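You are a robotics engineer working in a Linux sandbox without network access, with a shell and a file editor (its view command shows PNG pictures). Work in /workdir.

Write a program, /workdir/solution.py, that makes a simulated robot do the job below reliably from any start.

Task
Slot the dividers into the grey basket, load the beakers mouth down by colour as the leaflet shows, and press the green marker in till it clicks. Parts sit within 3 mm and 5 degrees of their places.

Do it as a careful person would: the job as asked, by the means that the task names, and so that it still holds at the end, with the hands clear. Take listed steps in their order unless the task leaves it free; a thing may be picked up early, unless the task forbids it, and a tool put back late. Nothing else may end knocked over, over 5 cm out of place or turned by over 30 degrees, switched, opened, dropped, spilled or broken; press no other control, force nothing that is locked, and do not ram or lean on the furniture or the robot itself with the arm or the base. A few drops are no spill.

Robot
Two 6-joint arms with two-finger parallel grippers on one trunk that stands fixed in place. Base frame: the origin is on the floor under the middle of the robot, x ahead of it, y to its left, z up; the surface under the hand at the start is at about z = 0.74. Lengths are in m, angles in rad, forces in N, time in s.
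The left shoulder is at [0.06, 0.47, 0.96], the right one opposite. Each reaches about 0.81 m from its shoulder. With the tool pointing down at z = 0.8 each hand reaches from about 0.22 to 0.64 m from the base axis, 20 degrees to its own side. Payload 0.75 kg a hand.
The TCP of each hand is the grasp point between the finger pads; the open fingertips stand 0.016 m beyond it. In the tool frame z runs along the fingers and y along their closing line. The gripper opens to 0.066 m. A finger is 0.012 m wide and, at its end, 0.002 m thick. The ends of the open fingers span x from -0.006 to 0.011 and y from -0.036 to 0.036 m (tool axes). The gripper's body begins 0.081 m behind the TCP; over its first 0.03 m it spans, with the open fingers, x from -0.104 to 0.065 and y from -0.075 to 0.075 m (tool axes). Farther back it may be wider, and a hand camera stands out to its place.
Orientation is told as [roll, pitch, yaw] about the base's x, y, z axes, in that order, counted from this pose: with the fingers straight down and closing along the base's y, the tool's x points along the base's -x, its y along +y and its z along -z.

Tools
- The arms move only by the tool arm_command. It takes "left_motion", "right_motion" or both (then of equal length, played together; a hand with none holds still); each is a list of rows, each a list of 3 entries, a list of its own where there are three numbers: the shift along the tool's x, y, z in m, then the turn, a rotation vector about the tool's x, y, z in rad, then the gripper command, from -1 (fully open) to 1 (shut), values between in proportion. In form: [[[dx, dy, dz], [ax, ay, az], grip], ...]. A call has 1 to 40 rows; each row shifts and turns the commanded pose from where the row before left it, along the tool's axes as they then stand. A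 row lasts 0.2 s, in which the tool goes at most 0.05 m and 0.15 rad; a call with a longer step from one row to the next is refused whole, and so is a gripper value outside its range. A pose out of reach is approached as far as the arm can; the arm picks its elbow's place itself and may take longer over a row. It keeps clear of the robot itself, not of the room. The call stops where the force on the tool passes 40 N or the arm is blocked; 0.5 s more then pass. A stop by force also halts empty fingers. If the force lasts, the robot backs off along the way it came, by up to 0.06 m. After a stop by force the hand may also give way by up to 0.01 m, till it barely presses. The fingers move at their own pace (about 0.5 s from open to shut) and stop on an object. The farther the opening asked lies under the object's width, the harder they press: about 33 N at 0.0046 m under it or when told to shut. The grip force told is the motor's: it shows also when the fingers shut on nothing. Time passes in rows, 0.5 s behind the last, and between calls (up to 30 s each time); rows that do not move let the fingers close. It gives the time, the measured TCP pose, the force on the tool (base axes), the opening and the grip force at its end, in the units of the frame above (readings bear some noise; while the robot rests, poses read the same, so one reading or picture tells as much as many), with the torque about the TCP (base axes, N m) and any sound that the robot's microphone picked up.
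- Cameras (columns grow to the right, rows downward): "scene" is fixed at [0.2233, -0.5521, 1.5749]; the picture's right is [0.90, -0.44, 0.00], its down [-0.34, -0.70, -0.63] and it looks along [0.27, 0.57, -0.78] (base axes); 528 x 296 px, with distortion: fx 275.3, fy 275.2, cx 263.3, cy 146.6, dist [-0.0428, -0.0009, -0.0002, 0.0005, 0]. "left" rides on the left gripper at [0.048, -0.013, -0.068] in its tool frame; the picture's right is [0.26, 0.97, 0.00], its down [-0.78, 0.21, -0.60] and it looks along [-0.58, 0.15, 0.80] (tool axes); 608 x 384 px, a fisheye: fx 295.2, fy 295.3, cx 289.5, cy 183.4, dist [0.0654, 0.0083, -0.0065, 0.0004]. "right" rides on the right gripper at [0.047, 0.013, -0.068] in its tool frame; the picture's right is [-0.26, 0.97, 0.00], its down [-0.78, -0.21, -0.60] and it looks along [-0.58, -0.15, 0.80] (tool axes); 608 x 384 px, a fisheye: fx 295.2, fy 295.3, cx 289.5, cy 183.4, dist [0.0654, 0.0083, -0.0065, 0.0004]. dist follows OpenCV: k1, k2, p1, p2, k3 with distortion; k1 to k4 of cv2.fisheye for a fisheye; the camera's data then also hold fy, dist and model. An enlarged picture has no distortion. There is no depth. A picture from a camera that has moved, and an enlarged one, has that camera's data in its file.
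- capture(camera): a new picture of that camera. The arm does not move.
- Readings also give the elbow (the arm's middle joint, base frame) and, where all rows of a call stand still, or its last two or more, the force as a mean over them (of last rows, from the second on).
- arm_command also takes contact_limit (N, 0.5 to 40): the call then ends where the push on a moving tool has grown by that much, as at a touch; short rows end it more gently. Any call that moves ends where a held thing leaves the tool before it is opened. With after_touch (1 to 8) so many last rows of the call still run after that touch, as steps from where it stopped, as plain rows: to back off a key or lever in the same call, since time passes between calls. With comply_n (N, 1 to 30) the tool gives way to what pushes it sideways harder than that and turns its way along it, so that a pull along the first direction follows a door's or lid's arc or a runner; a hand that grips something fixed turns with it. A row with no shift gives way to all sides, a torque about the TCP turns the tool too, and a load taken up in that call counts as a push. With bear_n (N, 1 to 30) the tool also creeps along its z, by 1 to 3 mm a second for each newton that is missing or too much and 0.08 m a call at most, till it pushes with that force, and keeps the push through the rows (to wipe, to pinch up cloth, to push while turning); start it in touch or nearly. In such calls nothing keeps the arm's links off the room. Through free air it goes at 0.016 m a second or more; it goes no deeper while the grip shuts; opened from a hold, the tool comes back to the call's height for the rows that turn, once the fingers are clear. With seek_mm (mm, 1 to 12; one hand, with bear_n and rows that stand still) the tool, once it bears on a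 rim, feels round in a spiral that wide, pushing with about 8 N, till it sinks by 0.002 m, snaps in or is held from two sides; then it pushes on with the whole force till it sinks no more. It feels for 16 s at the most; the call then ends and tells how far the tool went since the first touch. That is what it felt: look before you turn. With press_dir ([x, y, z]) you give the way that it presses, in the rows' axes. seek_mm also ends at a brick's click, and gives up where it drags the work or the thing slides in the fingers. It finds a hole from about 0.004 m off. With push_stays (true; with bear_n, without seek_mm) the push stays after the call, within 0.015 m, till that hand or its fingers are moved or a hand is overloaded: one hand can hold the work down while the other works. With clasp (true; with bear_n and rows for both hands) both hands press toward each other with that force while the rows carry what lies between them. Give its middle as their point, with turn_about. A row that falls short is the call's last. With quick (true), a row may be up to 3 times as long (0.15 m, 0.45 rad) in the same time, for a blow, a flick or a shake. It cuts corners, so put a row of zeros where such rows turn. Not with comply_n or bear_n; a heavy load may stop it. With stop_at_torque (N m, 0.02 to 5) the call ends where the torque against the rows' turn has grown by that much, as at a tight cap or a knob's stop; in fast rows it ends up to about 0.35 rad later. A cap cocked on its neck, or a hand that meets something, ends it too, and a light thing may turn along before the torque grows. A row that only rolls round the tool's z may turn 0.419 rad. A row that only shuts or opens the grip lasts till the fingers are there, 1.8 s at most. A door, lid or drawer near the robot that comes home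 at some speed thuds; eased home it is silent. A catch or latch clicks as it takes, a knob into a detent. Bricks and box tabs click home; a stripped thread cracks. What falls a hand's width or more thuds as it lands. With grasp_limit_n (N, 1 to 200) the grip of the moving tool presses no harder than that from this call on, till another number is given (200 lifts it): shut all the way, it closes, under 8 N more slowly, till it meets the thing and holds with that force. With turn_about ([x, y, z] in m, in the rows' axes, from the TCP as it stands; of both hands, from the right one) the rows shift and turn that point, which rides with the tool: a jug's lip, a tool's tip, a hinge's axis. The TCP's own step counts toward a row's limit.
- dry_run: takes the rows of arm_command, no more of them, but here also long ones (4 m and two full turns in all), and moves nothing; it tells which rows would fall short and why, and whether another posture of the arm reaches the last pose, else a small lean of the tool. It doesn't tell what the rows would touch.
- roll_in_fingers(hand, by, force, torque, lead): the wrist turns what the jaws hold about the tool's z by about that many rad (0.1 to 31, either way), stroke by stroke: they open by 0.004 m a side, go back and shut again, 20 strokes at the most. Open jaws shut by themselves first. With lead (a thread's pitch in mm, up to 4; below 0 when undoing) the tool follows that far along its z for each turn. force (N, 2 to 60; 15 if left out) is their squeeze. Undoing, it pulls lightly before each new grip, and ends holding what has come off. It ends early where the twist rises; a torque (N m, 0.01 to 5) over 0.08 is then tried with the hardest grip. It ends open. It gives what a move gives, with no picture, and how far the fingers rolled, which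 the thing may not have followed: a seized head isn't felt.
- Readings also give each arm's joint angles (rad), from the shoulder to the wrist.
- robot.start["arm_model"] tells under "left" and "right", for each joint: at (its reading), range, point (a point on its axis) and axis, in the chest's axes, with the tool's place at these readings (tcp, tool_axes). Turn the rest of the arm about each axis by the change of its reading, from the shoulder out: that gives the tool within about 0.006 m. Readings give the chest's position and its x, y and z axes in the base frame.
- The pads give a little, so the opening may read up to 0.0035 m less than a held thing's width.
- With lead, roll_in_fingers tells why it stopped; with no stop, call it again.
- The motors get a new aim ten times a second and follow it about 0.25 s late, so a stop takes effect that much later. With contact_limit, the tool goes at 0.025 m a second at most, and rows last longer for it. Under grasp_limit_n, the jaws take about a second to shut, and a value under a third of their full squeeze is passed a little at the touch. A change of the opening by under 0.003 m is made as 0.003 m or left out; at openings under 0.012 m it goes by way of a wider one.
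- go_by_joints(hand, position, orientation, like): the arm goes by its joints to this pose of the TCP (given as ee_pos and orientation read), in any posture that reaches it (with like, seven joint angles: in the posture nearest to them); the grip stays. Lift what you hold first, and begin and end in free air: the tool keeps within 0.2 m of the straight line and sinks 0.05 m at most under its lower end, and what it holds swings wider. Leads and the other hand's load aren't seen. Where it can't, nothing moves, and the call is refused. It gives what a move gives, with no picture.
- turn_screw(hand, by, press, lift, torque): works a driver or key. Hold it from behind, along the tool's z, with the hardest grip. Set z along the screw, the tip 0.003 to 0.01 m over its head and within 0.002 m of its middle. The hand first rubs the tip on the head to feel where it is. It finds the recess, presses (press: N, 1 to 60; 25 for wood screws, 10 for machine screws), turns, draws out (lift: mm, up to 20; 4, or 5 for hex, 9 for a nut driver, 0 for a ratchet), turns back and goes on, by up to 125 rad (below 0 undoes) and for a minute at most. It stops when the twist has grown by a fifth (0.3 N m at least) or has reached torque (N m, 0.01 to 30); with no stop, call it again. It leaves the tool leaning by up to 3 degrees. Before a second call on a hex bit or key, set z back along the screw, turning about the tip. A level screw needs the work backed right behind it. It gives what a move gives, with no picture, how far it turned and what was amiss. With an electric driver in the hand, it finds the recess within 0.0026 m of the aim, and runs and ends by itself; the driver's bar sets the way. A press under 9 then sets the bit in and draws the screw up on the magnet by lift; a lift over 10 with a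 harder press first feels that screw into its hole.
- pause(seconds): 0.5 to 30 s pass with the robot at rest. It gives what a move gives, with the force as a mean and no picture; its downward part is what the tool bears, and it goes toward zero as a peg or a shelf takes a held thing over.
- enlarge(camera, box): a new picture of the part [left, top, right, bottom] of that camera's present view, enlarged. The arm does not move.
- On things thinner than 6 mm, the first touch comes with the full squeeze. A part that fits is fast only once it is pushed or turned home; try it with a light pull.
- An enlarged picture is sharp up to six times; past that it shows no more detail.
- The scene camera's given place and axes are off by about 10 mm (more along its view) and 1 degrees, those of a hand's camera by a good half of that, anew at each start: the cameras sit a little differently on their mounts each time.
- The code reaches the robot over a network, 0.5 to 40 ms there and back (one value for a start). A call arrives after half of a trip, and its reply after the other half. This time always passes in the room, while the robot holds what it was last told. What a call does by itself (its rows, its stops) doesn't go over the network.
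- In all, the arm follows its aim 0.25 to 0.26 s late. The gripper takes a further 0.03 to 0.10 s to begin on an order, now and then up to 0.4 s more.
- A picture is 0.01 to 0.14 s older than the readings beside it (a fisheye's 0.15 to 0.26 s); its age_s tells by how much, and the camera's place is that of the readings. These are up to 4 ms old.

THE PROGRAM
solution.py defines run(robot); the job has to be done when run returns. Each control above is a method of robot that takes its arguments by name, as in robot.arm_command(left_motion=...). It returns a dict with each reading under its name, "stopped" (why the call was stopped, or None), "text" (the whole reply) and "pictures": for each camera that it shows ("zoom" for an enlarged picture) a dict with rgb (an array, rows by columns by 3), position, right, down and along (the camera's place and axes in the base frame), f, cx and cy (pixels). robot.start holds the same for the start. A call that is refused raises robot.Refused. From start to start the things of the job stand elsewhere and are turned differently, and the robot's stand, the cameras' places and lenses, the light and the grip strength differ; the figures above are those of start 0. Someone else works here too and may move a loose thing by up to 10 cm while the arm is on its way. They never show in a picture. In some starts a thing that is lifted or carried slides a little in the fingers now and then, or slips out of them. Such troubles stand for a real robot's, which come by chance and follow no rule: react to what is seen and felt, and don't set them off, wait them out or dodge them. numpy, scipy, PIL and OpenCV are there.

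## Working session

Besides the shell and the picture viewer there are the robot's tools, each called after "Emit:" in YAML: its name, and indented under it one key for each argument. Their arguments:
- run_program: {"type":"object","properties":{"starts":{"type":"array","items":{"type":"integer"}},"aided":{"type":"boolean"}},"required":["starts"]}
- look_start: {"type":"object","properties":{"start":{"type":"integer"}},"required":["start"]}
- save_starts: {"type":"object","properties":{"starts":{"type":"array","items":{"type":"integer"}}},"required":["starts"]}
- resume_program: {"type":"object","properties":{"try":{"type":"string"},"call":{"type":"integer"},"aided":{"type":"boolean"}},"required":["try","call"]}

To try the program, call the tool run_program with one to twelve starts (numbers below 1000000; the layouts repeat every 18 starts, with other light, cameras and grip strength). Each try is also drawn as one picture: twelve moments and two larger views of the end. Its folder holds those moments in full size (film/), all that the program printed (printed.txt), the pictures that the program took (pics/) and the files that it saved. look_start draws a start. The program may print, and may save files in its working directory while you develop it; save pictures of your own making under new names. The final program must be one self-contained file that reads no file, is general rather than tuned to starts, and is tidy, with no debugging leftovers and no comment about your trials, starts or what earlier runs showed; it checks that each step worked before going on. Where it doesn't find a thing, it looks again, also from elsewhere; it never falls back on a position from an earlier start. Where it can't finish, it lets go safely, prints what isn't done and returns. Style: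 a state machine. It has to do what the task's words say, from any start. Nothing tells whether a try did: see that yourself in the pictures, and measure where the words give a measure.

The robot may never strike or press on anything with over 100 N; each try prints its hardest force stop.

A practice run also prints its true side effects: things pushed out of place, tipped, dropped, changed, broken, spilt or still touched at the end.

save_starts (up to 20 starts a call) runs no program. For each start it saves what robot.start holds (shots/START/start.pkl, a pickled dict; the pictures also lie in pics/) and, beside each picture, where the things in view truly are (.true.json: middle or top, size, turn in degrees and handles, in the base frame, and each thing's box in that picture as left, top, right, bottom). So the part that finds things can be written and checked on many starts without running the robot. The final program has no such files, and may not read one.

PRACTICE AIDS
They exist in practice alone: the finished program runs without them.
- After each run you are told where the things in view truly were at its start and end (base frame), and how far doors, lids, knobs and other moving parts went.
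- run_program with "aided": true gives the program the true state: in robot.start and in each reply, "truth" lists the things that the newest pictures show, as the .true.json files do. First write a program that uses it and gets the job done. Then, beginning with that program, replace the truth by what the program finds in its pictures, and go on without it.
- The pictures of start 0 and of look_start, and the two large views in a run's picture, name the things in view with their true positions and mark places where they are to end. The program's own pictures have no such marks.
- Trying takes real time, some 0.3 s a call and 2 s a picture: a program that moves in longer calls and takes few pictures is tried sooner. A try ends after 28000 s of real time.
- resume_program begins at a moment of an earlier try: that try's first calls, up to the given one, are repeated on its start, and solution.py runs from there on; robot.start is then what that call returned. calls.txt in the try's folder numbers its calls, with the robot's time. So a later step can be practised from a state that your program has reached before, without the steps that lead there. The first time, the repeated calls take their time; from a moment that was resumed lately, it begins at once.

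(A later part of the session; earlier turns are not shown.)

```bash
cd /workdir && cat src/p3*.py src/p5*.py
```

```text
# ----------------------------------------------------------------------------------------------
# The parts
# ----------------------------------------------------------------------------------------------

def boxes_hide(boxes, points, eye):
    """Which points have one of the boxes between them and the eye."""
    hidden = np.zeros(len(points), bool)
    way = eye - points + 1e-12
    for low, high in boxes:
        a, b = (low + 3e-4 - points) / way, (high - 3e-4 - points) / way
        near, far = np.minimum(a, b).max(1), np.maximum(a, b).min(1)
        hidden |= (near < far) & (far > 0) & (near < 1)
    return hidden


def box_distance(box, points):
    return np.max(np.maximum(box[0] - points, points - box[1]), -1)


class Part:
    """A thing on the table: its pose T in the base frame, its looks and the room that it takes."""

    faint, enough, spacing, colour = 0.025, 0.2, 0, None
    unfinished = fixed = False
    settings = 0
    least_match, least_count, overreach = 0.6, 60, 0.003

    def __init__(self, name, T):
        self.name, self.T = name, T

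    place = property(lambda self: self.T[:3, 3])

    @classmethod
    def good(cls, fit):
        return fit.match > cls.least_match and fit.count >= cls.least_count

    def corners(self, margin=0.0):
        """Corners of a box round the part, in the base frame."""
        boxes = np.array(self.boxes)
        return apply(self.T, box_corners([boxes[:, 0].min(0) - margin, boxes[:, 1].max(0) + margin]))

    def image(self, view):
        return view.grey

    def hides(self, points, eye):
        return boxes_hide(self.boxes, points, eye)

    def clearance(self, points):
        """How far points of the base frame stay from the part."""
        local = apply(inverse(self.T), points)
        return np.min([box_distance(box, local) for box in self.boxes], 0)

    def visible(self, view, T, others, edges=None):
        """The edges that a view shows if the part's pose in the camera's frame is T."""
        eye = inverse(T)[:3, 3]
        edges = self.edges(eye) if edges is None else edges
        edges = edges[((unit(eye - edges.point) * edges.face).sum(1) > 0.08) | ~edges.face.any(1)]
        edges = edges[view.usable(view.project(apply(T, edges.point)))]
        if self.spacing:
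            placed = edges.moved(T)
            length = np.linalg.norm(view.project(placed.point + self.spacing * placed.along) - view.project(placed.point), axis=1)
            edges = edges[(edges.point @ [711.3, 1013.7, 1309.1]) % 1 < length / 2.5]
        for other in others:
            if other is not self:
                into = inverse(other.T) @ view.pose
                edges = edges[~self.lost_to(other, edges.moved(into @ T), into[:3, 3])]
        return edges

    def lost_to(self, other, edges, eye):
        """Which edges, given in another part's frame, that part hides, or lies behind in the same colour."""
        lost = other.hides(edges.point, eye)
        if self.colour and other.colour == self.colour:
            lost |= other.hides(edges.point, edges.point + 3 * (edges.point - eye))
        return lost

    def probe(self, view, others, points):
        """The pixels of those of some points on the part that a view shows."""
        points = apply(self.T, points)
        for other in others:
            if other is not self:
                points = points[~other.hides(apply(inverse(other.T), points), (inverse(other.T) @ view.pose)[:3, 3])]
        uv = view.pixels_of(points)
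        return uv[view.usable(uv)]

    def scale(self, view, T):
        """Pixels a metre at the part."""
        return view.focal[0] / np.linalg.norm(apply(T, self.middle))

    def refine(self, view, T, others, sigma, doubt=0.002):
        """Fits the part near the pose T in the camera's frame."""
        least = max(1.2, view.focal[0] / 500)
        spans = np.geomspace(np.clip(doubt * self.scale(view, T), 2 * least, 25), least, 5)
        return fit_edges(view, lambda T: self.visible(view, T, others), T, sigma, spans, self.image(view),
                         self.faint, self.enough)

    def search(self, view, T, others, moves, step, count=1):
        """The best of the poses T @ move, which lie about a step apart."""
        edges = self.visible(view, T, others)
        if len(edges) < 8:
            return [T]
        blur = np.clip(0.6 * step * self.scale(view, T), 1, 8)
        scores = search_edges(view, edges[::1 + len(edges) // 400], T, moves, blur, self.image(view), self.enough)
        return [T @ move for move in best_apart(moves, scores, count, 4 * step)]

    def locate(self, view, others, reach, swing=0.0, lean=0.004, lift=0.0007):
        """Fits the part as it stands, within some reach and turn of its pose. Gives its pose and the fit."""
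        T, step = inverse(view.pose) @ self.T, max(0.0012, reach / 10)
        moves = level_moves(reach, step, swing, step / 0.1)
        fits = [self.refine(view, start, others, [0.003, 0.003, lift, lean, 0.004, 0.02], 1.5 * step)
                for start in [T] + self.search(view, T, others, moves, step, 2)]
        fit = max(fits, key=lambda fit: fit.match + 0.02 * (fit is fits[0]))
        return view.pose @ fit.T, fit

    def locate_held(self, view, others, across):
        """Fits the part as it may have slid and turned between the pads; across is the doubt along their closing line."""
        T, ticks, to_pinch = inverse(view.pose) @ self.T, np.arange(-7, 8), np.eye(6)
        to_pinch[:3, 3:] = np.cross(np.eye(3), self.pinch).T
        prior = to_pinch.T @ sureness(0.005, across, 0.005, 0.008, 0.08, 0.003) @ to_pinch
        fits = [self.refine(view, T, others, prior, 0.0025)]
        for step, tip_step in ((0.0018, self.tip_step), (0.003, 2.5 * self.tip_step)):
            moves = np.array([shift(step * x, 0, step * z) @ about(self.pinch, pose(rot([0, tip_step * tip, 0])))
                              for x, z, tip in itertools.product(ticks, ticks, ticks)])
            fits += [self.refine(view, start, others, prior, 1.4 * step) for start in self.search(view, T, others, moves, step, 2)]
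            fit = max(fits, key=lambda fit: fit.match + 0.03 * (fit is fits[0]))
            if fit.match > self.least_match + 0.1:
                break
        return view.pose @ fit.T, fit

    def share(self, view, T, others, edges=None):
        """How many edges a view could show of the part at the pose T, and the share that it does show."""
        edges = self.visible(view, T, others, edges)
        if not len(edges):
            return 0, 0.0
        uv, normal, signed = edge_frames(view, edges, T)
        near = max(1, view.focal[0] / 400)
        offset, strength = find_steps(self.image(view), uv, normal, signed, 2 * near, self.enough)
        return len(edges), np.mean((np.abs(offset) < near) & (strength > 1.5 * self.faint))


class Basket(Part):
    """The body's edges leave out the boss, so that they fit from both ends."""

    middle, width, opening, squeeze = RIM / 2 * UP, WALL, 0.024, 200
    least_match, least_count = 0.66, 100
    rim = box_corners([[*-BASKET_HALF, RIM], [*BASKET_HALF, RIM]])[::2]

    def __init__(self, T):
        super().__init__('basket', T)
        self.body, self.boss, self.boxes = Edges(), Edges(), [BOSS]
        for i, j in itertools.product(range(-6, 7), repeat=2):
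            self.body.rectangle([*(GRID_PITCH * [i, j]), FLOOR], [GRID_HOLE[0] / 2, 0, 0], [0, GRID_HOLE[1] / 2, 0],
                                1, UP, 1, 0.2)
        for axis, sign in itertools.product((0, 1), (-1, 1)):
            self._add_wall(axis, sign * np.eye(3)[axis], np.eye(3)[1 - axis])
        self.boss.arc(SOCKET_RADIUS, 0, np.arange(16) * np.pi / 8, 1)
        self.boss = self.boss.moved(shift(SOCKET))
        (x, y0, _), (_, y1, _) = BOSS
        for a, b in (((x, y0 + 0.003), (x, y1 - 0.003)), ((-x, y0 + 0.003), (-x, y1 - 0.003)),
                     ((x + 0.003, y0), (-x - 0.003, y0))):
            self.boss.line([*a, RIM], [*b, RIM], 0.003)

    def _add_wall(self, axis, out, along):
        outer, half, pitch = BASKET_HALF[axis], BASKET_HALF[1 - axis], CELL_PITCH[1 - axis]
        inner, top = outer - WALL, RIM * UP
        for a, b in ((-half, -0.016), (0.016, half)) if axis else ((-half, half),):
            self.body.line(out * outer + along * a + top, out * outer + along * b + top, 0.005)
        self.body.line(out * inner - along * (half - WALL) + top, out * inner + along * (half - WALL) + top, 0.005)
        for cell, k in itertools.product((-1, 1) if axis else (-1, 0, 1), (-1, 0, 1)):
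            for depth, face in ((inner, -out), (outer, out)):
                self.body.rectangle(out * depth + along * (cell * pitch + k * 0.014) + 0.0273 * UP,
                                    along * 0.004, 0.0133 * UP, 0.009, face, weight=0.6)
        for groove, k in itertools.product((-0.5, 0.5), (-0.0077, -0.0027, 0.0027, 0.0077)):
            foot = out * (inner - 0.005) + along * (groove * pitch + k)
            self.body.line(foot + 0.01 * UP, foot + 0.045 * UP, 0.009, -out, weight=0.6)
        corners = np.array([out * inner - along * half, out * outer + along * half + top])
        self.boxes.append(np.array([corners.min(0), corners.max(0)]))

    def edges(self, eye):
        return self.body[~self.hides(self.body.point, eye)]

    def fit(self, view, T, others, doubt=0.003, tilt=0.01):
        """Fits the basket near the pose T in the camera's frame, which may be off by doubt and tilt."""
        def shape(T):
            edges = self.visible(view, T, others)
            return edges[view.colours.vivid[tuple(np.int32(view.project(apply(T, edges.point)) + 0.5).T[::-1])] < 0.5]

        def outline(T):
            edges = shape(T)
            return edges[edges.weight >= 1]

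        edges = outline(T) if doubt > 0.012 else shape(T)
        if len(edges) < 30:
            return Fit(T)
        scale, step = self.scale(view, T), max(0.0015, doubt / 8)
        moves = level_moves(doubt, step, min(4 * doubt, 0.1), step / 0.11)
        scores = search_edges(view, edges[::1 + len(edges) // 400], T, moves, max(1.0, 0.6 * step * scale))
        sigma = [doubt + 0.002] * 3 + [tilt, tilt, tilt + 2 * doubt]
        fits = []
        for move in best_apart(moves, scores, 1 if doubt < 0.005 else 3, 0.006):
            start = T @ move
            if tilt > 0.02:
                start = fit_edges(view, outline, start, sigma, np.array([7, 5, 3, 2]) * 0.001 * scale, enough=0.4).T
            fits.append(fit_edges(view, shape, start, sigma, (max(2.5, 0.0025 * scale), 2.5, 1.5, 1.2)))
        best = best_fit(fits)
        if doubt > 0.007 and best.match > 0.4:
            for step in ((1, 0), (-1, 0), (0, 1), (0, -1)):
                fits.append(fit_edges(view, shape, best.T @ shift(*(GRID_PITCH * step), 0), sigma, (2.5, 1.5, 1.2)))
        return best_fit(fits)

    def fit_by_grid(self, view, T):
        """Fits the empty basket from a very rough pose: locks on to the floor's grid outwards from one spot, and
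        then finds by the walls which of its holes is which.
        """
        on_floor = np.abs(self.body.point[:, 2] - FLOOR) < 0.001
        edges = self.visible(view, T, [], self.body[on_floor & ~self.hides(self.body.point, inverse(T)[:3, 3])])
        if len(edges) < 100:
            return Fit(T)
        spot = edges.point.mean(0)
        radii = np.linalg.norm(edges.point - spot, axis=1)
        moves = np.array([about(spot, move) for move in level_moves(0.0075, 0.0015, 0.25, 0.05)])
        T = T @ moves[search_edges(view, edges[radii < 0.035], T, moves, 1.0).argmax()]
        for radius in (0.035, 0.05, 0.07, 0.1):
            T = fit_edges(view, lambda T: edges[radii < radius], T, [0.01] * 3 + [0.05] * 3, (2.5, 2)).T
        moves = np.array([shift(*(GRID_PITCH * step), 0) for step in itertools.product(range(-4, 5), repeat=2)])
        walls = self.visible(view, T, [])
        scores = search_edges(view, walls[walls.point[:, 2] > FLOOR + 0.001], T, moves, 1.5)
        fits = [fit_edges(view, lambda T: self.visible(view, T, []), T @ move, [0.005] * 3 + [0.03] * 3, (3, 2.5, 1.5, 1.2))
                for move in best_apart(moves, scores, 3, 0.001)]
        return best_fit(fits)

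    def boss_evidence(self, view, T, others):
        """Above zero if the boss is at the end where the pose T has it, below zero if at the other."""
        seen = [self.share(view, T @ way, others, self.boss) for way in (np.eye(4), HALF_TURN)]
        here, there = ((share - 0.45) * count / len(self.boss) for count, share in seen)
        return here - there

    @staticmethod
    def candidates(view):
        """Rough poses of patches that have the basket's size and colour."""
        colours = view.colours
        like = np.clip(np.minimum((-colours.level - 0.12) / 0.15, colours.cold / 0.06), 0, 1)
        like = np.where(colours.vivid > 0.5, 0.5, like * (colours.level > -1.5))
        plan = Plan(view, TABLE + RIM / 2, (0.15, -0.40), (0.85, 0.55))

        def square(x, y):
            size = np.maximum(np.abs(x), np.abs(y))
            return (size < 0.115) - 1.5 * ((size > 0.125) & (size < 0.15))

        spots = plan.match(plan.of(np.float32(like - 0.4)), square, 0.21, np.arange(18) * np.pi / 36, 2, 0.06, 0.1)
        return [flat_pose(x, y, yaw + quarter) for x, y, yaw in spots for quarter in (0, np.pi / 2)]


class Stand(Part):
    """The wooden board whose clips hold the dividers along its x."""

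    middle, faint, enough = np.zeros(3), 0.012, 0.05

    def __init__(self, T):
        super().__init__('stand', T)
        self.boxes = [np.array([[*-STAND_HALF, 0], [*STAND_HALF, STAND_FLOOR]])]

    def image(self, view):
        return np.maximum(view.colours.excess['yellow'], 0)

    def edges(self, eye):
        edges = Edges()
        edges.rectangle([0, 0, 0], [STAND_HALF[0], 0, 0], [0, STAND_HALF[1], 0], 0.004, (0, 0, 0), -1)
        edges.rows[:, 2] = STAND_FLOOR * (((eye - edges.point) * edges.bright).sum(1) > 0)
        return edges

    def lost_to(self, other, edges, eye):
        """The outline is also lost where the board shows as a mere sliver."""
        return other.hides(edges.point, eye) | other.hides(edges.point + 0.006 * edges.bright, eye)

    def stock(self, view):
        """The dividers that the clips seem to hold, going by their colour."""
        slots, found = [self.T @ shift(0, k * STAND_PITCH, STAND_FLOOR) for k in (-1.5, -0.5, 0.5, 1.5)], []
        for T in sorted(slots, key=lambda T: np.linalg.norm(T[:3, 3] - view.pose[:3, 3])):
            for divider in (Divider(colour, T) for colour in DIVIDER_LENGTH):
                seen, share = divider.coloured(view, found)
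                if seen > 0.3 and share > 0.75:
                    found.append(divider)
        return found

    @classmethod
    def find(cls, view):
        """The stand that fits a view best together with its dividers, and the share of its edges that match."""
        best, highest = (None, 0.0), 12
        for rough, quarter in itertools.product(cls.candidates(view), (0, np.pi / 2)):
< truncated lines 290-500 >
....5)]
         + [Seat('white divider', flat_pose(k * CELL_PITCH[0], 0, np.pi / 2, FLOOR)) for k in (0.5, -0.5)]
         + [Seat(colour + ' beaker', flat_pose(*(CELL_PITCH * [column, row]), 0, FLOOR))
            for colour, row in (('blue', 1), ('yellow', 0), ('red', -1)) for column in (-1, 0, 1)]
         + [Seat('green marker', shift(SOCKET))])


class Move:
    """One carry: the tool's pose in the part's frame, and the part's poses where it is taken and where it goes.

    It ends in a seat or on the table, and is final if the part is to stay there.
    """

    def __init__(self, arm, part, grasp, start, end, seat=None, final=False):
        self.arm, self.part, self.grasp, self.start, self.end = arm, part, grasp, start, end
        self.seat, self.final, self.opening, self.width = seat, final, part.opening, part.width


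def hand_points(gap):
    fingers = [(x, side * (gap / 2 + y), z) for z, back, front, thick in FINGER_SECTIONS
               for x in np.linspace(back, front, 3) for y in (thick / 6, thick / 2, thick) for side in (-1, 1)]
    return np.vstack([fingers, HAND_BODY])


def hand_room(poses, gap, obstacles):
    """How far the hand stays from the table and the obstacles at each of some poses."""
    points = np.einsum('kij,nj->kni', poses[:, :3, :3], hand_points(gap)) + poses[:, None, :3, 3]
    room = points[..., 2] - TABLE
    for part in obstacles:
        corners = part.corners(0.025)
        near = np.all((points > corners.min(0)) & (points < corners.max(0)), -1)
        room[near] = np.minimum(room[near], part.clearance(points[near]))
    return room.min(1)


def shortfall(value, wanted):
    return np.maximum(1 - value / wanted, 0) ** 2


def stance_costs(arm, poses, gap, obstacles, spare=0.0):
    """How awkward it is to work at each of an array of tool poses; infinite where it cannot be done."""
    slack = np.minimum(arm.chain.slack(poses) - spare, arm.chain.slack(shift(0, 0, 0.055) @ poses))
    roll, bend, spin = arm.chain.posture(poses)
    room = np.zeros(slack.shape)
    room[slack >= 0] = hand_room(poses[slack >= 0], gap, obstacles)
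    tilt = np.arccos(np.clip(-poses[..., 2, 2], -1, 1))
    cost = ((tilt / 0.5) ** 2 + 0.1 * spin ** 2 + 0.5 * roll ** 2 + shortfall(bend, 0.8)
            + 0.8 * shortfall(slack, 0.025) + 1.5 * shortfall(slack, 0.008) + 3 * shortfall(room, 0.012))
    return np.where(room > 0.0025, cost, np.inf)


class Stances:
    """The best way for an arm to hold a part at a pose, for each of some grasps."""

    def __init__(self, arm, part, T, obstacles, grasps=None, spare=0.0):
        self.arm, self.part = arm, part
        self.grasps = np.array([tool_pose(part.pinch, 0, tilt) for tilt in part.tilts] if grasps is None else grasps)
        turned = np.array([T @ turn(angle) for angle in part.turns])
        costs = stance_costs(arm, turned @ self.grasps[:, None], part.opening, [p for p in obstacles if p is not part], spare)
        self.cost, self.poses = costs.min(1), turned[costs.argmin(1)]

    def cost_to(self, end):
        return np.min(self.cost + end.cost)

    def move_to(self, end, seat, final):
        k = np.argmin(self.cost + end.cost)
        return Move(self.arm, self.part, self.grasps[k], self.poses[k], end.poses[k], seat, final)


def needed_tilt(arm, points):
    """About how far the hand must be tilted to reach some points."""
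    distance = np.linalg.norm((points - arm.chain.shoulder)[..., :2], axis=-1)
    return np.arcsin(np.clip((distance - 0.582) / WRIST_TO_TCP, 0, 1))


@functools.cache
def seat_grasps(seat):
    """Tool poses in the basket's frame that hold a divider in its seat, or the marker beside the loaded beakers."""
    kind = Divider if 'divider' in seat.name else Marker
    poses = np.array([seat.T @ turn(angle) @ tool_pose(kind.pinch, 0, tilt) for tilt in kind.tilts for angle in kind.turns])
    basket = shift(TABLE * UP)
    load = [Beaker('red', basket @ other.T) for other in SEATS if 'beaker' in other.name and kind is Marker]
    return poses[hand_room(basket @ poses, kind.opening, load + [Basket(basket)]) > 0.003]


def wall_grasps():
    """Tool poses in the basket's frame, and openings, that pinch the top of a wall or the boss."""
    x, y = BASKET_HALF - WALL / 2
    spots = ([(side * x, along, np.pi / 2, 0.024) for side in (-1, 1) for along in (-0.07, 0, 0.07)]
             + [(along, side * y, 0, 0.024) for side in (-1, 1) for along in (-0.075, 0.075)]
             + [(0, y, 0, 0.024), (0, SOCKET[1] - 0.002, np.pi / 2, 0.048)])
    return [(np.array([tool_pose(np.array([x, y, RIM - 0.008]), yaw + back, tilt)
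                       for back in (0, np.pi) for tilt in np.arange(-2, 7) * 0.1]), gap) for x, y, yaw, gap in spots]


class Planner:
    """Chooses which hand takes which part where, and where the basket should stand for that."""

    def __init__(self, scene):
        self.scene = scene

    def stances(self, arm, part, T, grasps=None):
        spare = 0.006 if isinstance(part, Marker) else 0.0
        return Stances(arm, part, T, self.scene.parts, grasps, spare)

    def takes(self, arm, part):
        """Ways to take a part where it is; a divider just out of reach is taken with a slight lean."""
        T = part.T
        stances = self.stances(arm, part, T)
        if isinstance(part, Divider) and stances.cost.min() > 3:
            side = np.sign(apply(inverse(T), arm.chain.shoulder)[1])
            for lean in np.arange(1, 10) * 0.03:
                leant = self.stances(arm, part, T @ about(part.pinch, pose(rot([-side * lean, 0, 0]))))
                better = leant.cost + 20 * lean < stances.cost
                stances.cost[better], stances.poses[better] = leant.cost[better] + 20 * lean, leant.poses[better]
        return stances

    def stops(self, beaker, count):
        """Places to stand a beaker for a while: empty cells and spots on the bare table. Pairs of pose and seat."""
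        scene = self.scene
        cells = [(scene.basket.T @ seat.T, seat) for seat in SEATS if 'beaker' in seat.name]
        trodden = np.array(scene.trodden)[:, 1]
        grid = np.array([(x, y, TABLE + 0.01) for x in np.arange(0.24, 0.5, 0.02)
                         for y in np.arange(trodden.min(), trodden.max() + 0.01, 0.02)])
        room = np.min([other.clearance(grid) for other in scene.parts if other is not beaker], 0)
        score = np.linalg.norm(grid[:, :2] - [0.33, 0], axis=1) + 0.3 * shortfall(room, 0.09)
        score[(room < 0.055) | (scene.inset(grid) < 0.05)] = np.inf
        spots = best_apart(np.array([flat_pose(x, y, 0) for x, y, _ in grid]), -score, count, 0.035)
        return [cell for cell in cells if not scene.occupant(cell[0], beaker)] + [(T, None) for T in spots]

    def next_move(self, parts, seats):
        """The first carry of the easiest way to bring parts to seats, with a stop on the way if need be."""
        scene, sample = self.scene, parts[0]
        takes = {(arm, part): self.takes(arm, part) for arm in scene.arms for part in parts}
        puts = {(arm, part, seat): self.stances(arm, part, scene.basket.T @ seat.T)
                for arm in scene.arms for part in parts for seat in seats}
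        stops = [({arm: Stances(arm, sample, T, scene.parts) for arm in scene.arms}, cell)
                 for T, cell in (self.stops(None, 6) if isinstance(sample, Beaker) else [])]

        def best_way(part, seat):
            ways = [(takes[arm, part].cost_to(puts[arm, part, seat]), takes[arm, part], puts[arm, part, seat], seat, True)
                    for arm in scene.arms]
            ways += [(RELAY_COST + takes[first, part].cost_to(stop[first]) + stop[second].cost_to(puts[second, part, seat]),
                      takes[first, part], stop[first], cell, False)
                     for stop, cell in stops for first, second in itertools.product(scene.arms, repeat=2) if cell is not seat]
            cost, take, *rest = min(ways, key=lambda way: way[0])
            return cost, take.move_to(*rest)

        def urgency(pair):
            part, seat = pair
            return part.settings > 0 and ways[pair][1].final, not ways[pair][1].final, self.depth(seat)

        ways = {(part, seat): best_way(part, seat) for part in parts for seat in seats}
        count = min(len(parts), len(seats))
        pairings = [list(zip(some, chosen)) for some in itertools.permutations(parts, count)
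                    for chosen in itertools.combinations(seats, count)]
        pairs = min(pairings, key=lambda pairs: sum(min(ways[pair][0], 100) for pair in pairs))
        possible = [pair for pair in pairs if np.isfinite(ways[pair][0])
                    and not (isinstance(sample, Beaker) and scene.occupant(ways[pair][1].end, pair[0]))]
        return ways[max(possible, key=urgency)][1] if possible else None

    def berth(self, arm, T, liked):
        """The pose T for the part in a hand, turned the way that suits the hand, or None if no way will do."""
        part, grasp = arm.load, inverse(arm.hold)
        obstacles = [other for other in self.scene.parts if other is not part]
        nearest = max((T @ turn(angle) for angle in part.turns), key=lambda turned: turned[:3, 0] @ liked[:3, 0])
        tool = nearest @ grasp
        if arm.chain.slack(tool) > -part.overreach and hand_room(tool[None], part.opening, obstacles)[0] > -0.002:
            return nearest
        stances = Stances(arm, part, T, obstacles, [grasp])
        return stances.poses[0] if np.isfinite(stances.cost[0]) else None

    def move_on(self, arm, seats):
        """Where the part that a hand holds can go: to one of the seats, or else to a stop. A divider may be tipped for it."""
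        scene, part = self.scene, arm.load
        tips = np.arange(-8, 9) * 0.06 if isinstance(part, Divider) else np.zeros(1)
        grasps = [inverse(arm.hold) @ about(PINCH, pose(rot([0, tip, 0]))) for tip in tips]
        places = [(scene.basket.T @ seat.T, seat, True) for seat in sorted(seats, key=self.depth, reverse=True)
                  if seat.name == part.name]
        if isinstance(part, Beaker):
            places = [place for place in places if not scene.occupant(place[0], part)]
            places += [(T, cell, False) for T, cell in self.stops(part, 25)]
        for T, *rest in places:
            stances = Stances(arm, part, T, scene.parts, grasps)
            k = np.argmin(stances.cost + 0.5 * (tips != 0) + np.abs(tips))
            if np.isfinite(stances.cost[k]):
                return Move(arm, part, stances.grasps[k], part.T, stances.poses[k], *rest)
        return None

    def depth(self, seat):
        """How far a seat lies from the nearer shoulder; the far ones are filled first."""
        return min(np.linalg.norm(apply(self.scene.basket.T, seat.T[:3, 3]) - arm.chain.shoulder) for arm in self.scene.arms)

    def strains(self, baskets, seats):
        """How hard the seats are to reach with the basket at each of some poses; above 1 it is better moved."""
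        left, worst = self.scene.left.chain, np.zeros(len(baskets))
        for seat in seats:
            if 'beaker' in seat.name:
                strain = np.min([needed_tilt(arm, (baskets @ seat.T)[:, :3, 3]) for arm in self.scene.arms], 0) / 0.55
            else:
                poses = baskets[:, None] @ seat_grasps(seat)
                slack = np.minimum(left.slack(poses) - 0.008, left.slack(shift(0, 0, 0.055) @ poses) - 0.002)
                tilt = np.arccos(np.clip(-poses[..., 2, 2], -1, 1))
                strain = np.where(slack > 0, tilt / 0.5 + 0.5 * shortfall(slack, 0.015), 3 - 5 * np.maximum(slack, -0.2)).min(1)
            worst = np.maximum(worst, strain)
        return worst

    def basket_move(self, seats, least):
        """A drag that brings the seats into easier reach, if their strain is above least and there is one."""
        start, home = self.scene.basket.T, self.scene.basket_home
        now = self.strains(start[None], seats)[0]
        if now <= least:
            return None
        shifts = [(0, 0)] + list(itertools.product((0.022, BASKET_LEEWAY[0], 0.07, 0.1, 0.14), np.arange(16) * np.pi / 8))
        ways = np.array([(*way, angle) for way in shifts for angle in np.arange(-6, 7) * BASKET_LEEWAY[1] / 4])
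        goals = np.array([shift(length * heading(way)) @ home @ turn(angle) for length, way, angle in ways])
        beyond = np.maximum(ways[:, 0] / BASKET_LEEWAY[0], np.abs(ways[:, 2]) / BASKET_LEEWAY[1])
        moves = inverse(start) @ goals
        costs = (np.maximum(self.strains(goals, seats), 0.6) + 2 * np.linalg.norm(moves[:, :2, 3], axis=1)
                 + 0.3 * np.abs(moves[:, 1, 0]) + (beyond > 1.01) * (0.8 + 0.2 * beyond))
        costs[np.linalg.norm(moves[:, :2, 3], axis=1) + 0.12 * np.abs(moves[:, 1, 0]) < 0.008] = np.inf
        for k in np.argsort(costs)[:np.sum(costs < now - 0.1)]:
            move = self.clear_way(goals[k]) and self.drag_to(goals[k])
            if move:
                return move
        return None

    def clear_way(self, goal):
        """Whether the basket can slide to a pose without meeting anything, going farther back or overhanging."""
        scene, start = self.scene, self.scene.basket.T
        outline = Edges()
        outline.rectangle([0, 0, 0.01], [BASKET_HALF[0], 0, 0], [0, BASKET_HALF[1], 0], 0.02, UP)
        outline = np.vstack([outline.point, box_corners([[*-BASKET_HALF, 0.01], [*BASKET_HALF, 0.01]]), box_corners(BOSS)])
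        points = np.array([apply(between(start, goal, share), outline) for share in np.linspace(0, 1, 5)])
        inset = scene.inset(points).min(1)
        if points[..., 0].max() > points[0, :, 0].max() + 0.002 or inset.min() < min(0, inset[0] - 0.001):
            return False
        for part in scene.parts:
            if part is not scene.basket and not scene.in_basket(part):
                room = part.clearance(points).min(1) - (0.022 if isinstance(part, Marker) else 0)
                if room.min() < min(0.012, room[0] - 0.001):
                    return False
        return True

    def drag_to(self, goal):
        scene, best, lowest = self.scene, None, np.inf
        outside = [part for part in scene.parts if part is not scene.basket and not scene.in_basket(part)]
        inside = [part for part in scene.parts if scene.in_basket(part)]
        for arm, (grasps, gap) in itertools.product([arm for arm in scene.arms if not arm.holds], wall_grasps()):
            costs = (stance_costs(arm, scene.basket.T @ grasps, gap, outside + inside, 0.005)
                     + stance_costs(arm, goal @ grasps, gap, outside, 0.005))
            spins = [arm.chain.posture(T @ grasps)[2] for T in (scene.basket.T, goal)]
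            costs[np.abs(spins[0] - spins[1]) > 2] = np.inf
            if costs.min() < lowest:
                best, lowest = Move(arm, scene.basket, grasps[costs.argmin()], scene.basket.T, goal), costs.min()
                best.opening, best.width = gap, gap - 0.0175
        return best
```

```bash
cd /workdir && sed -n 286,466p src/p3*.py; sed -n 1,36p src/p5*.py
```

```text
    def find(cls, view):
        """The stand that fits a view best together with its dividers, and the share of its edges that match."""
        best, highest = (None, 0.0), 12
        for rough, quarter in itertools.product(cls.candidates(view), (0, np.pi / 2)):
            stand = cls(rough @ turn(quarter))
            for start in stand.search(view, inverse(view.pose) @ stand.T, [], level_moves(0.03, 0.003, 0.09, 0.03), 0.003, 3):
                stand = cls(levelled(view.pose @ start))
                stand.T = levelled(stand.locate(view, [], 0.002)[0])
                stand.T = levelled(stand.locate(view, stand.stock(view), 0.008, 0.02)[0])
                stock = stand.stock(view)
                T, fit = stand.locate(view, stock, 0.002)
                merit = fit.match * np.sqrt(fit.count) * (2 + sum(divider.colour == 'black' for divider in stock))
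                if merit > highest:
                    best, highest = (cls(levelled(T)), fit.match), merit
        return best

    @staticmethod
    def candidates(view):
        """Rough poses of patches that have the board's size and colour."""
        yellow = view.colours.strength['yellow']
        plan = Plan(view, TABLE + STAND_FLOOR, (0.15, -0.10), (0.95, 0.85))

        def board(x, y):
            beyond = np.maximum(np.abs(x) - STAND_HALF[0], np.abs(y) - STAND_HALF[1])
            return (beyond < 0) - 2.0 * ((beyond > 0.003) & (beyond < 0.025))

        wood = plan.of(np.float32((yellow > 0.2) & (yellow < 0.7))) + 0.2 * ~plan.seen
        return [flat_pose(*found) for found in plan.match(wood, board, 0.17, np.arange(45) * np.pi / 45, 2, 0.05, 0.15)]


class Divider(Part):
    """A plate with nine windows and two slots, which open upwards in a black one and downwards in a white one."""

    middle, spacing = DIVIDER_HEIGHT / 2 * UP, 0.0015
    pinch, width, opening, squeeze, tip_step = 0.035 * UP, DIVIDER_THICKNESS, 0.026, 200, 0.02
    turns, tilts = np.array([0, np.pi]), np.arange(-8, 15) * 0.05
    least_match, play = 0.42, (0.012, 0.04)

    def __init__(self, colour, T):
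        super().__init__(colour + ' divider', T)
        self.colour, self.half = colour, DIVIDER_LENGTH[colour] / 2
        pitch, height, thick = DIVIDER_PITCH[colour], DIVIDER_HEIGHT, DIVIDER_THICKNESS / 2
        self.boxes = [np.array([[-self.half, -thick, 0], [self.half, thick, height]])]
        self.feet = np.array([[-self.half, 0, 0], [self.half, 0, 0]])
        self.windows = np.array([cell * pitch + k * 0.016 for cell in (-1, 0, 1) for k in (-1, 0, 1)])
        self.sides = Edges()
        for x in self.windows:
            self.sides.rectangle([x, 0, 0.022], [0.0045, 0, 0], 0.01 * UP, self.spacing, (0, 0, 0), -1, 0.6)
        slotted, plain, out = (height, 0, UP) if colour == 'black' else (0, height, -UP)
        self.sides.line([0.003 - self.half, 0, plain], [self.half - 0.003, 0, plain], self.spacing, bright=-out)
        self.sides.line([0.006 - pitch / 2, 0, slotted], [pitch / 2 - 0.006, 0, slotted], self.spacing, bright=out)
        for sign in (-1, 1):
            way = np.array([sign, 0, 0])
            self.sides.line(way * (pitch / 2 + 0.006) + slotted * UP, way * (self.half - 0.003) + slotted * UP, self.spacing,
                            bright=out)
            self.sides.line(way * self.half + 0.003 * UP, way * self.half + (height - 0.003) * UP, self.spacing, bright=way)
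            for wall in (-1, 1):
                foot = way * (pitch / 2 + wall * 0.0027) + slotted * UP
                self.sides.line(foot - 0.006 * out, foot - 0.021 * out, self.spacing, bright=-wall * way, weight=0.6)

    def image(self, view):
        return view.grey if self.colour == 'black' else np.ascontiguousarray(view.log_rgb[..., 2])

    def coloured(self, view, others):
        """How much of the plate's upper band a view could show, and the share of that which has its colour."""
        band = np.linspace([0.004 - self.half, 0, 0.040], [self.half - 0.004, 0, 0.040], 100)
        uv = self.probe(view, others, band)
        level, yellow = lookup(view.colours.level, uv), lookup(view.colours.strength['yellow'], uv)
        right = level < -0.75 if self.colour == 'black' else (level > -0.6) & (yellow < 0.22)
        return len(uv) / len(band), right.mean() if len(uv) else 0.0

    def edges(self, eye):
        """Outlines, which lie on the far face where a rim looks at the eye, and the creases before those."""
        sides = self.sides
        near = np.array([0, np.sign(eye[1]) * DIVIDER_THICKNESS / 2, 0])
        sight = eye - sides.point
        facing = (sight * sides.bright).sum(1)
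        depth = DIVIDER_THICKNESS * np.abs(sight) / (abs(eye[1]) + 1e-6)
        outer = (np.abs(sides.point[:, 0]) > self.half - 1e-4) | (np.abs(sides.point[:, 2] - 0.022) > 0.0219)
        through = outer | ((depth[:, 0] < 0.0045) & (depth[:, 2] < 0.008))
        wide = np.abs(facing) / np.linalg.norm(sight, axis=1) ** 2 > 2
        outline, crease = Edges(), Edges()
        outline.add(sides.point + np.where(facing > 0, -1, 1)[:, None] * near, sides.along,
                    sides.bright * (through & (self.colour == 'black'))[:, None], sides.weight)
        crease.add(sides.point + near, sides.along, weight=sides.weight / 2)
        return outline[through | (facing <= 0)] + crease[(facing > 0) & wide]


class Round(Part):
    """A solid of revolution, told from its background by its colour.

    Of its profile, pairs of radius and height, every second piece is a plain cone.
    """

    faint, enough, tip_step, creases_within = 0.013, 0.1, 0.04, 0.0
    turns, tilts = np.arange(32) * np.pi / 16, np.arange(19) * 0.05
    least_match, least_count, play = 0.65, 30, (0.0, 0.004)

    def __init__(self, name, colour, T, profile):
        super().__init__(name, T)
        self.colour, self.profile = colour, np.array(profile)
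        self.height = self.profile[-1, 1]
        self.middle = self.height / 2 * UP
        self.boxes = [np.array([[-1, -1, 0], [1, 1, 0]]) * self.radius(0) + np.outer([0, self.height], UP)]
        self.width = 2 * self.radius(self.pinch[2])

    def radius(self, z):
        return np.interp(z, self.profile[:, 1], self.profile[:, 0])

    def image(self, view):
        return np.maximum(view.colours.excess[self.colour], -0.02)

    def edges(self, eye):
        """The outline, where a piece of the surface that faces the eye meets one that does not; from near, also creases."""
        bearing, spread = np.arctan2(eye[1], eye[0]), np.hypot(eye[0], eye[1]) + 1e-9
        corners = np.vstack([[0, 0], self.profile, [0, self.height]])
        normals = unit(np.diff(corners, axis=0))[:, ::-1] * [1, -1]
        bias = (normals * ([0, eye[2]] - corners[:-1])).sum(1)
        angles = (np.arange(96) + 0.5) * np.pi / 48
        facing = (np.outer(normals[:, 0] * spread, np.cos(angles)) + bias[:, None]) / np.linalg.norm(eye)
        edges = Edges()
        for k, (radius, z) in enumerate(self.profile):
            edges.arc(radius, z, bearing + angles[facing[k] * facing[k + 1] < 0], -1)
            if np.linalg.norm(eye) < self.creases_within:
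                edges.arc(radius, z, bearing + angles[facing[k:k + 2].min(0) > 0.15], 0, 0.3)
        for k in range(1, len(self.profile), 2):
            cosine = -bias[k] / (normals[k, 0] * spread)
            for out in heading(bearing + np.arccos(cosine) * np.array([1, -1])) if abs(cosine) < 1 else ():
                edges.line(*(radius * out + z * UP for radius, z in corners[k:k + 2]), corners[1, 0] / 12, bright=-out)
        return edges

    def coloured(self, view, others):
        """How much of the part's top a view could show, and the share of that which has its colour."""
        ring = self.radius(self.height) * heading(np.arange(12) * np.pi / 6)
        top = np.vstack([0.3 * ring, 0.7 * ring]) + self.height * UP
        uv = self.probe(view, others, top)
        return len(uv) / len(top), lookup(np.float32(view.colours.mask(self.colour)), uv).mean() if len(uv) else 0.0

    def hides(self, points, eye):
        way = eye - points
        nearest = -(points[:, :2] * way[:, :2]).sum(1) / ((way[:, :2] ** 2).sum(1) + 1e-12)
        ends = (np.array([[0], [self.height]]) - points[:, 2]) / (way[:, 2] + 1e-12)
        first, last = np.maximum(ends.min(0), 0), np.minimum(ends.max(0), 1)
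        closest = points + way * np.clip(nearest, first, last)[:, None]
        return (first < last) & (np.hypot(*closest.T[:2]) < self.radius(closest[:, 2]) + 0.002)

    def clearance(self, points):
        x, y, z = np.moveaxis(apply(inverse(self.T), points), -1, 0)
        return np.maximum(np.hypot(x, y) - self.radius(z), np.maximum(z - self.height, -z))

    def candidates(self, view, floor, count):
        """Rough poses at which the part could stand on a floor, going by colour alone."""
        own = np.float32(view.colours.mask(self.colour))
        covered = np.maximum(own, 0.8 * np.float32(view.colours.vivid > 0.6))
        score = 1.0
        for z, image in ((self.height, own), (self.height / 2, covered), (0, covered)):
            plan = Plan(view, floor + z, step=self.radius(self.height) / 7)
            size = 2 * round(0.9 * self.radius(z) / plan.step) + 1
            disc = np.float32(cv2.getStructuringElement(cv2.MORPH_ELLIPSE, (size, size)))
            unseen = np.float32(~plan.seen) * (0.5 if z == self.height else 0.7)
            score = score * cv2.filter2D(plan.of(image) + unseen, -1, disc / disc.sum())
        score *= cv2.blur(plan.of(own), (4 * size,) * 2) < 0.55 * cv2.blur(np.float32(plan.seen), (4 * size,) * 2)
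        return [flat_pose(x, y, 0, floor) for x, y in plan.peaks(score, count, 1.2 * self.radius(self.height), 0.45)]


class Beaker(Round):
    pinch, opening, squeeze, feet = 0.072 * UP, 0.062, 20, np.zeros((1, 3))
    overreach = 0.012

    def __init__(self, colour, T):
        super().__init__(colour + ' beaker', colour, T, BEAKER_PROFILE)


class Marker(Round):
    pinch, opening, squeeze, tilts = 0.0105 * UP, 0.028, 200, np.arange(-13, 16) * 0.05
    feet, unfinished, creases_within, least_match = np.array([-PIN_LENGTH * UP]), True, 0.15, 0.6

    def __init__(self, T):
        super().__init__('green marker', 'green', T, CAP_PROFILE)


# ----------------------------------------------------------------------------------------------
# Planning
# ----------------------------------------------------------------------------------------------

# A finger's cross-sections in the tool's frame: z, its span along x and how far it stands out from the pad.
FINGER_SECTIONS = ((0.016, -0.004, 0.008, 0.0025), (0.002, -0.007, 0.011, 0.008), (-0.012, -0.011, 0.015, 0.014),
                   (-0.025, -0.016, 0.023, 0.019), (-0.037, -0.020, 0.027, 0.024), (-0.06, -0.026, 0.022, 0.03))
HAND_BODY = np.array([(x, y, z) for x, z in ((0.055, -0.063), (0.065, -0.077)) for y in np.linspace(-0.04, 0.04, 5)]
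                     + [(x, y, -0.081) for x in (-0.033, 0, 0.033) for y in np.linspace(-0.075, 0.075, 7)]
                     + [(x, y, -0.097) for x in (-0.104, -0.07) for y in (-0.028, 0, 0.028)])
TALLEST = TABLE + FLOOR + BEAKER_PROFILE[-1][1]
RELAY_COST = 3.0
BASKET_LEEWAY = (0.042, 0.42)


class Seat:
    """The place of one part, in the basket's frame."""

    def __init__(self, name, T):
        self.name, self.T = name, T

    def error(self, part, basket):
        """How far the part's middle is from its place here, and by what angle it is turned from that."""
        T = inverse(basket.T @ self.T) @ part.T
        spin = 0 if isinstance(part, Round) else wrap(yaw_of(T), np.pi)
        return np.linalg.norm(apply(T, part.middle) - part.middle), np.hypot(lean_of(T), spin)

    def holds(self, part, basket):
        """Whether a part sits here; the margin kept for errors of measuring shrinks each time that it is set anew."""
        tolerance = min(0.0019 + 0.0002 * part.settings, 0.0029), 0.06
        return part.name == self.name and not part.unfinished and all(np.less(self.error(part, basket), tolerance))


SEATS = ([Seat('black divider', flat_pose(0, k * CELL_PITCH[1], 0, FLOOR)) for k in (0.5, -0.5)]
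         + [Seat('white divider', flat_pose(k * CELL_PITCH[0], 0, np.pi / 2, FLOOR)) for k in (0.5, -0.5)]
         + [Seat(colour + ' beaker', flat_pose(*(CELL_PITCH * [column, row]), 0, FLOOR))
```

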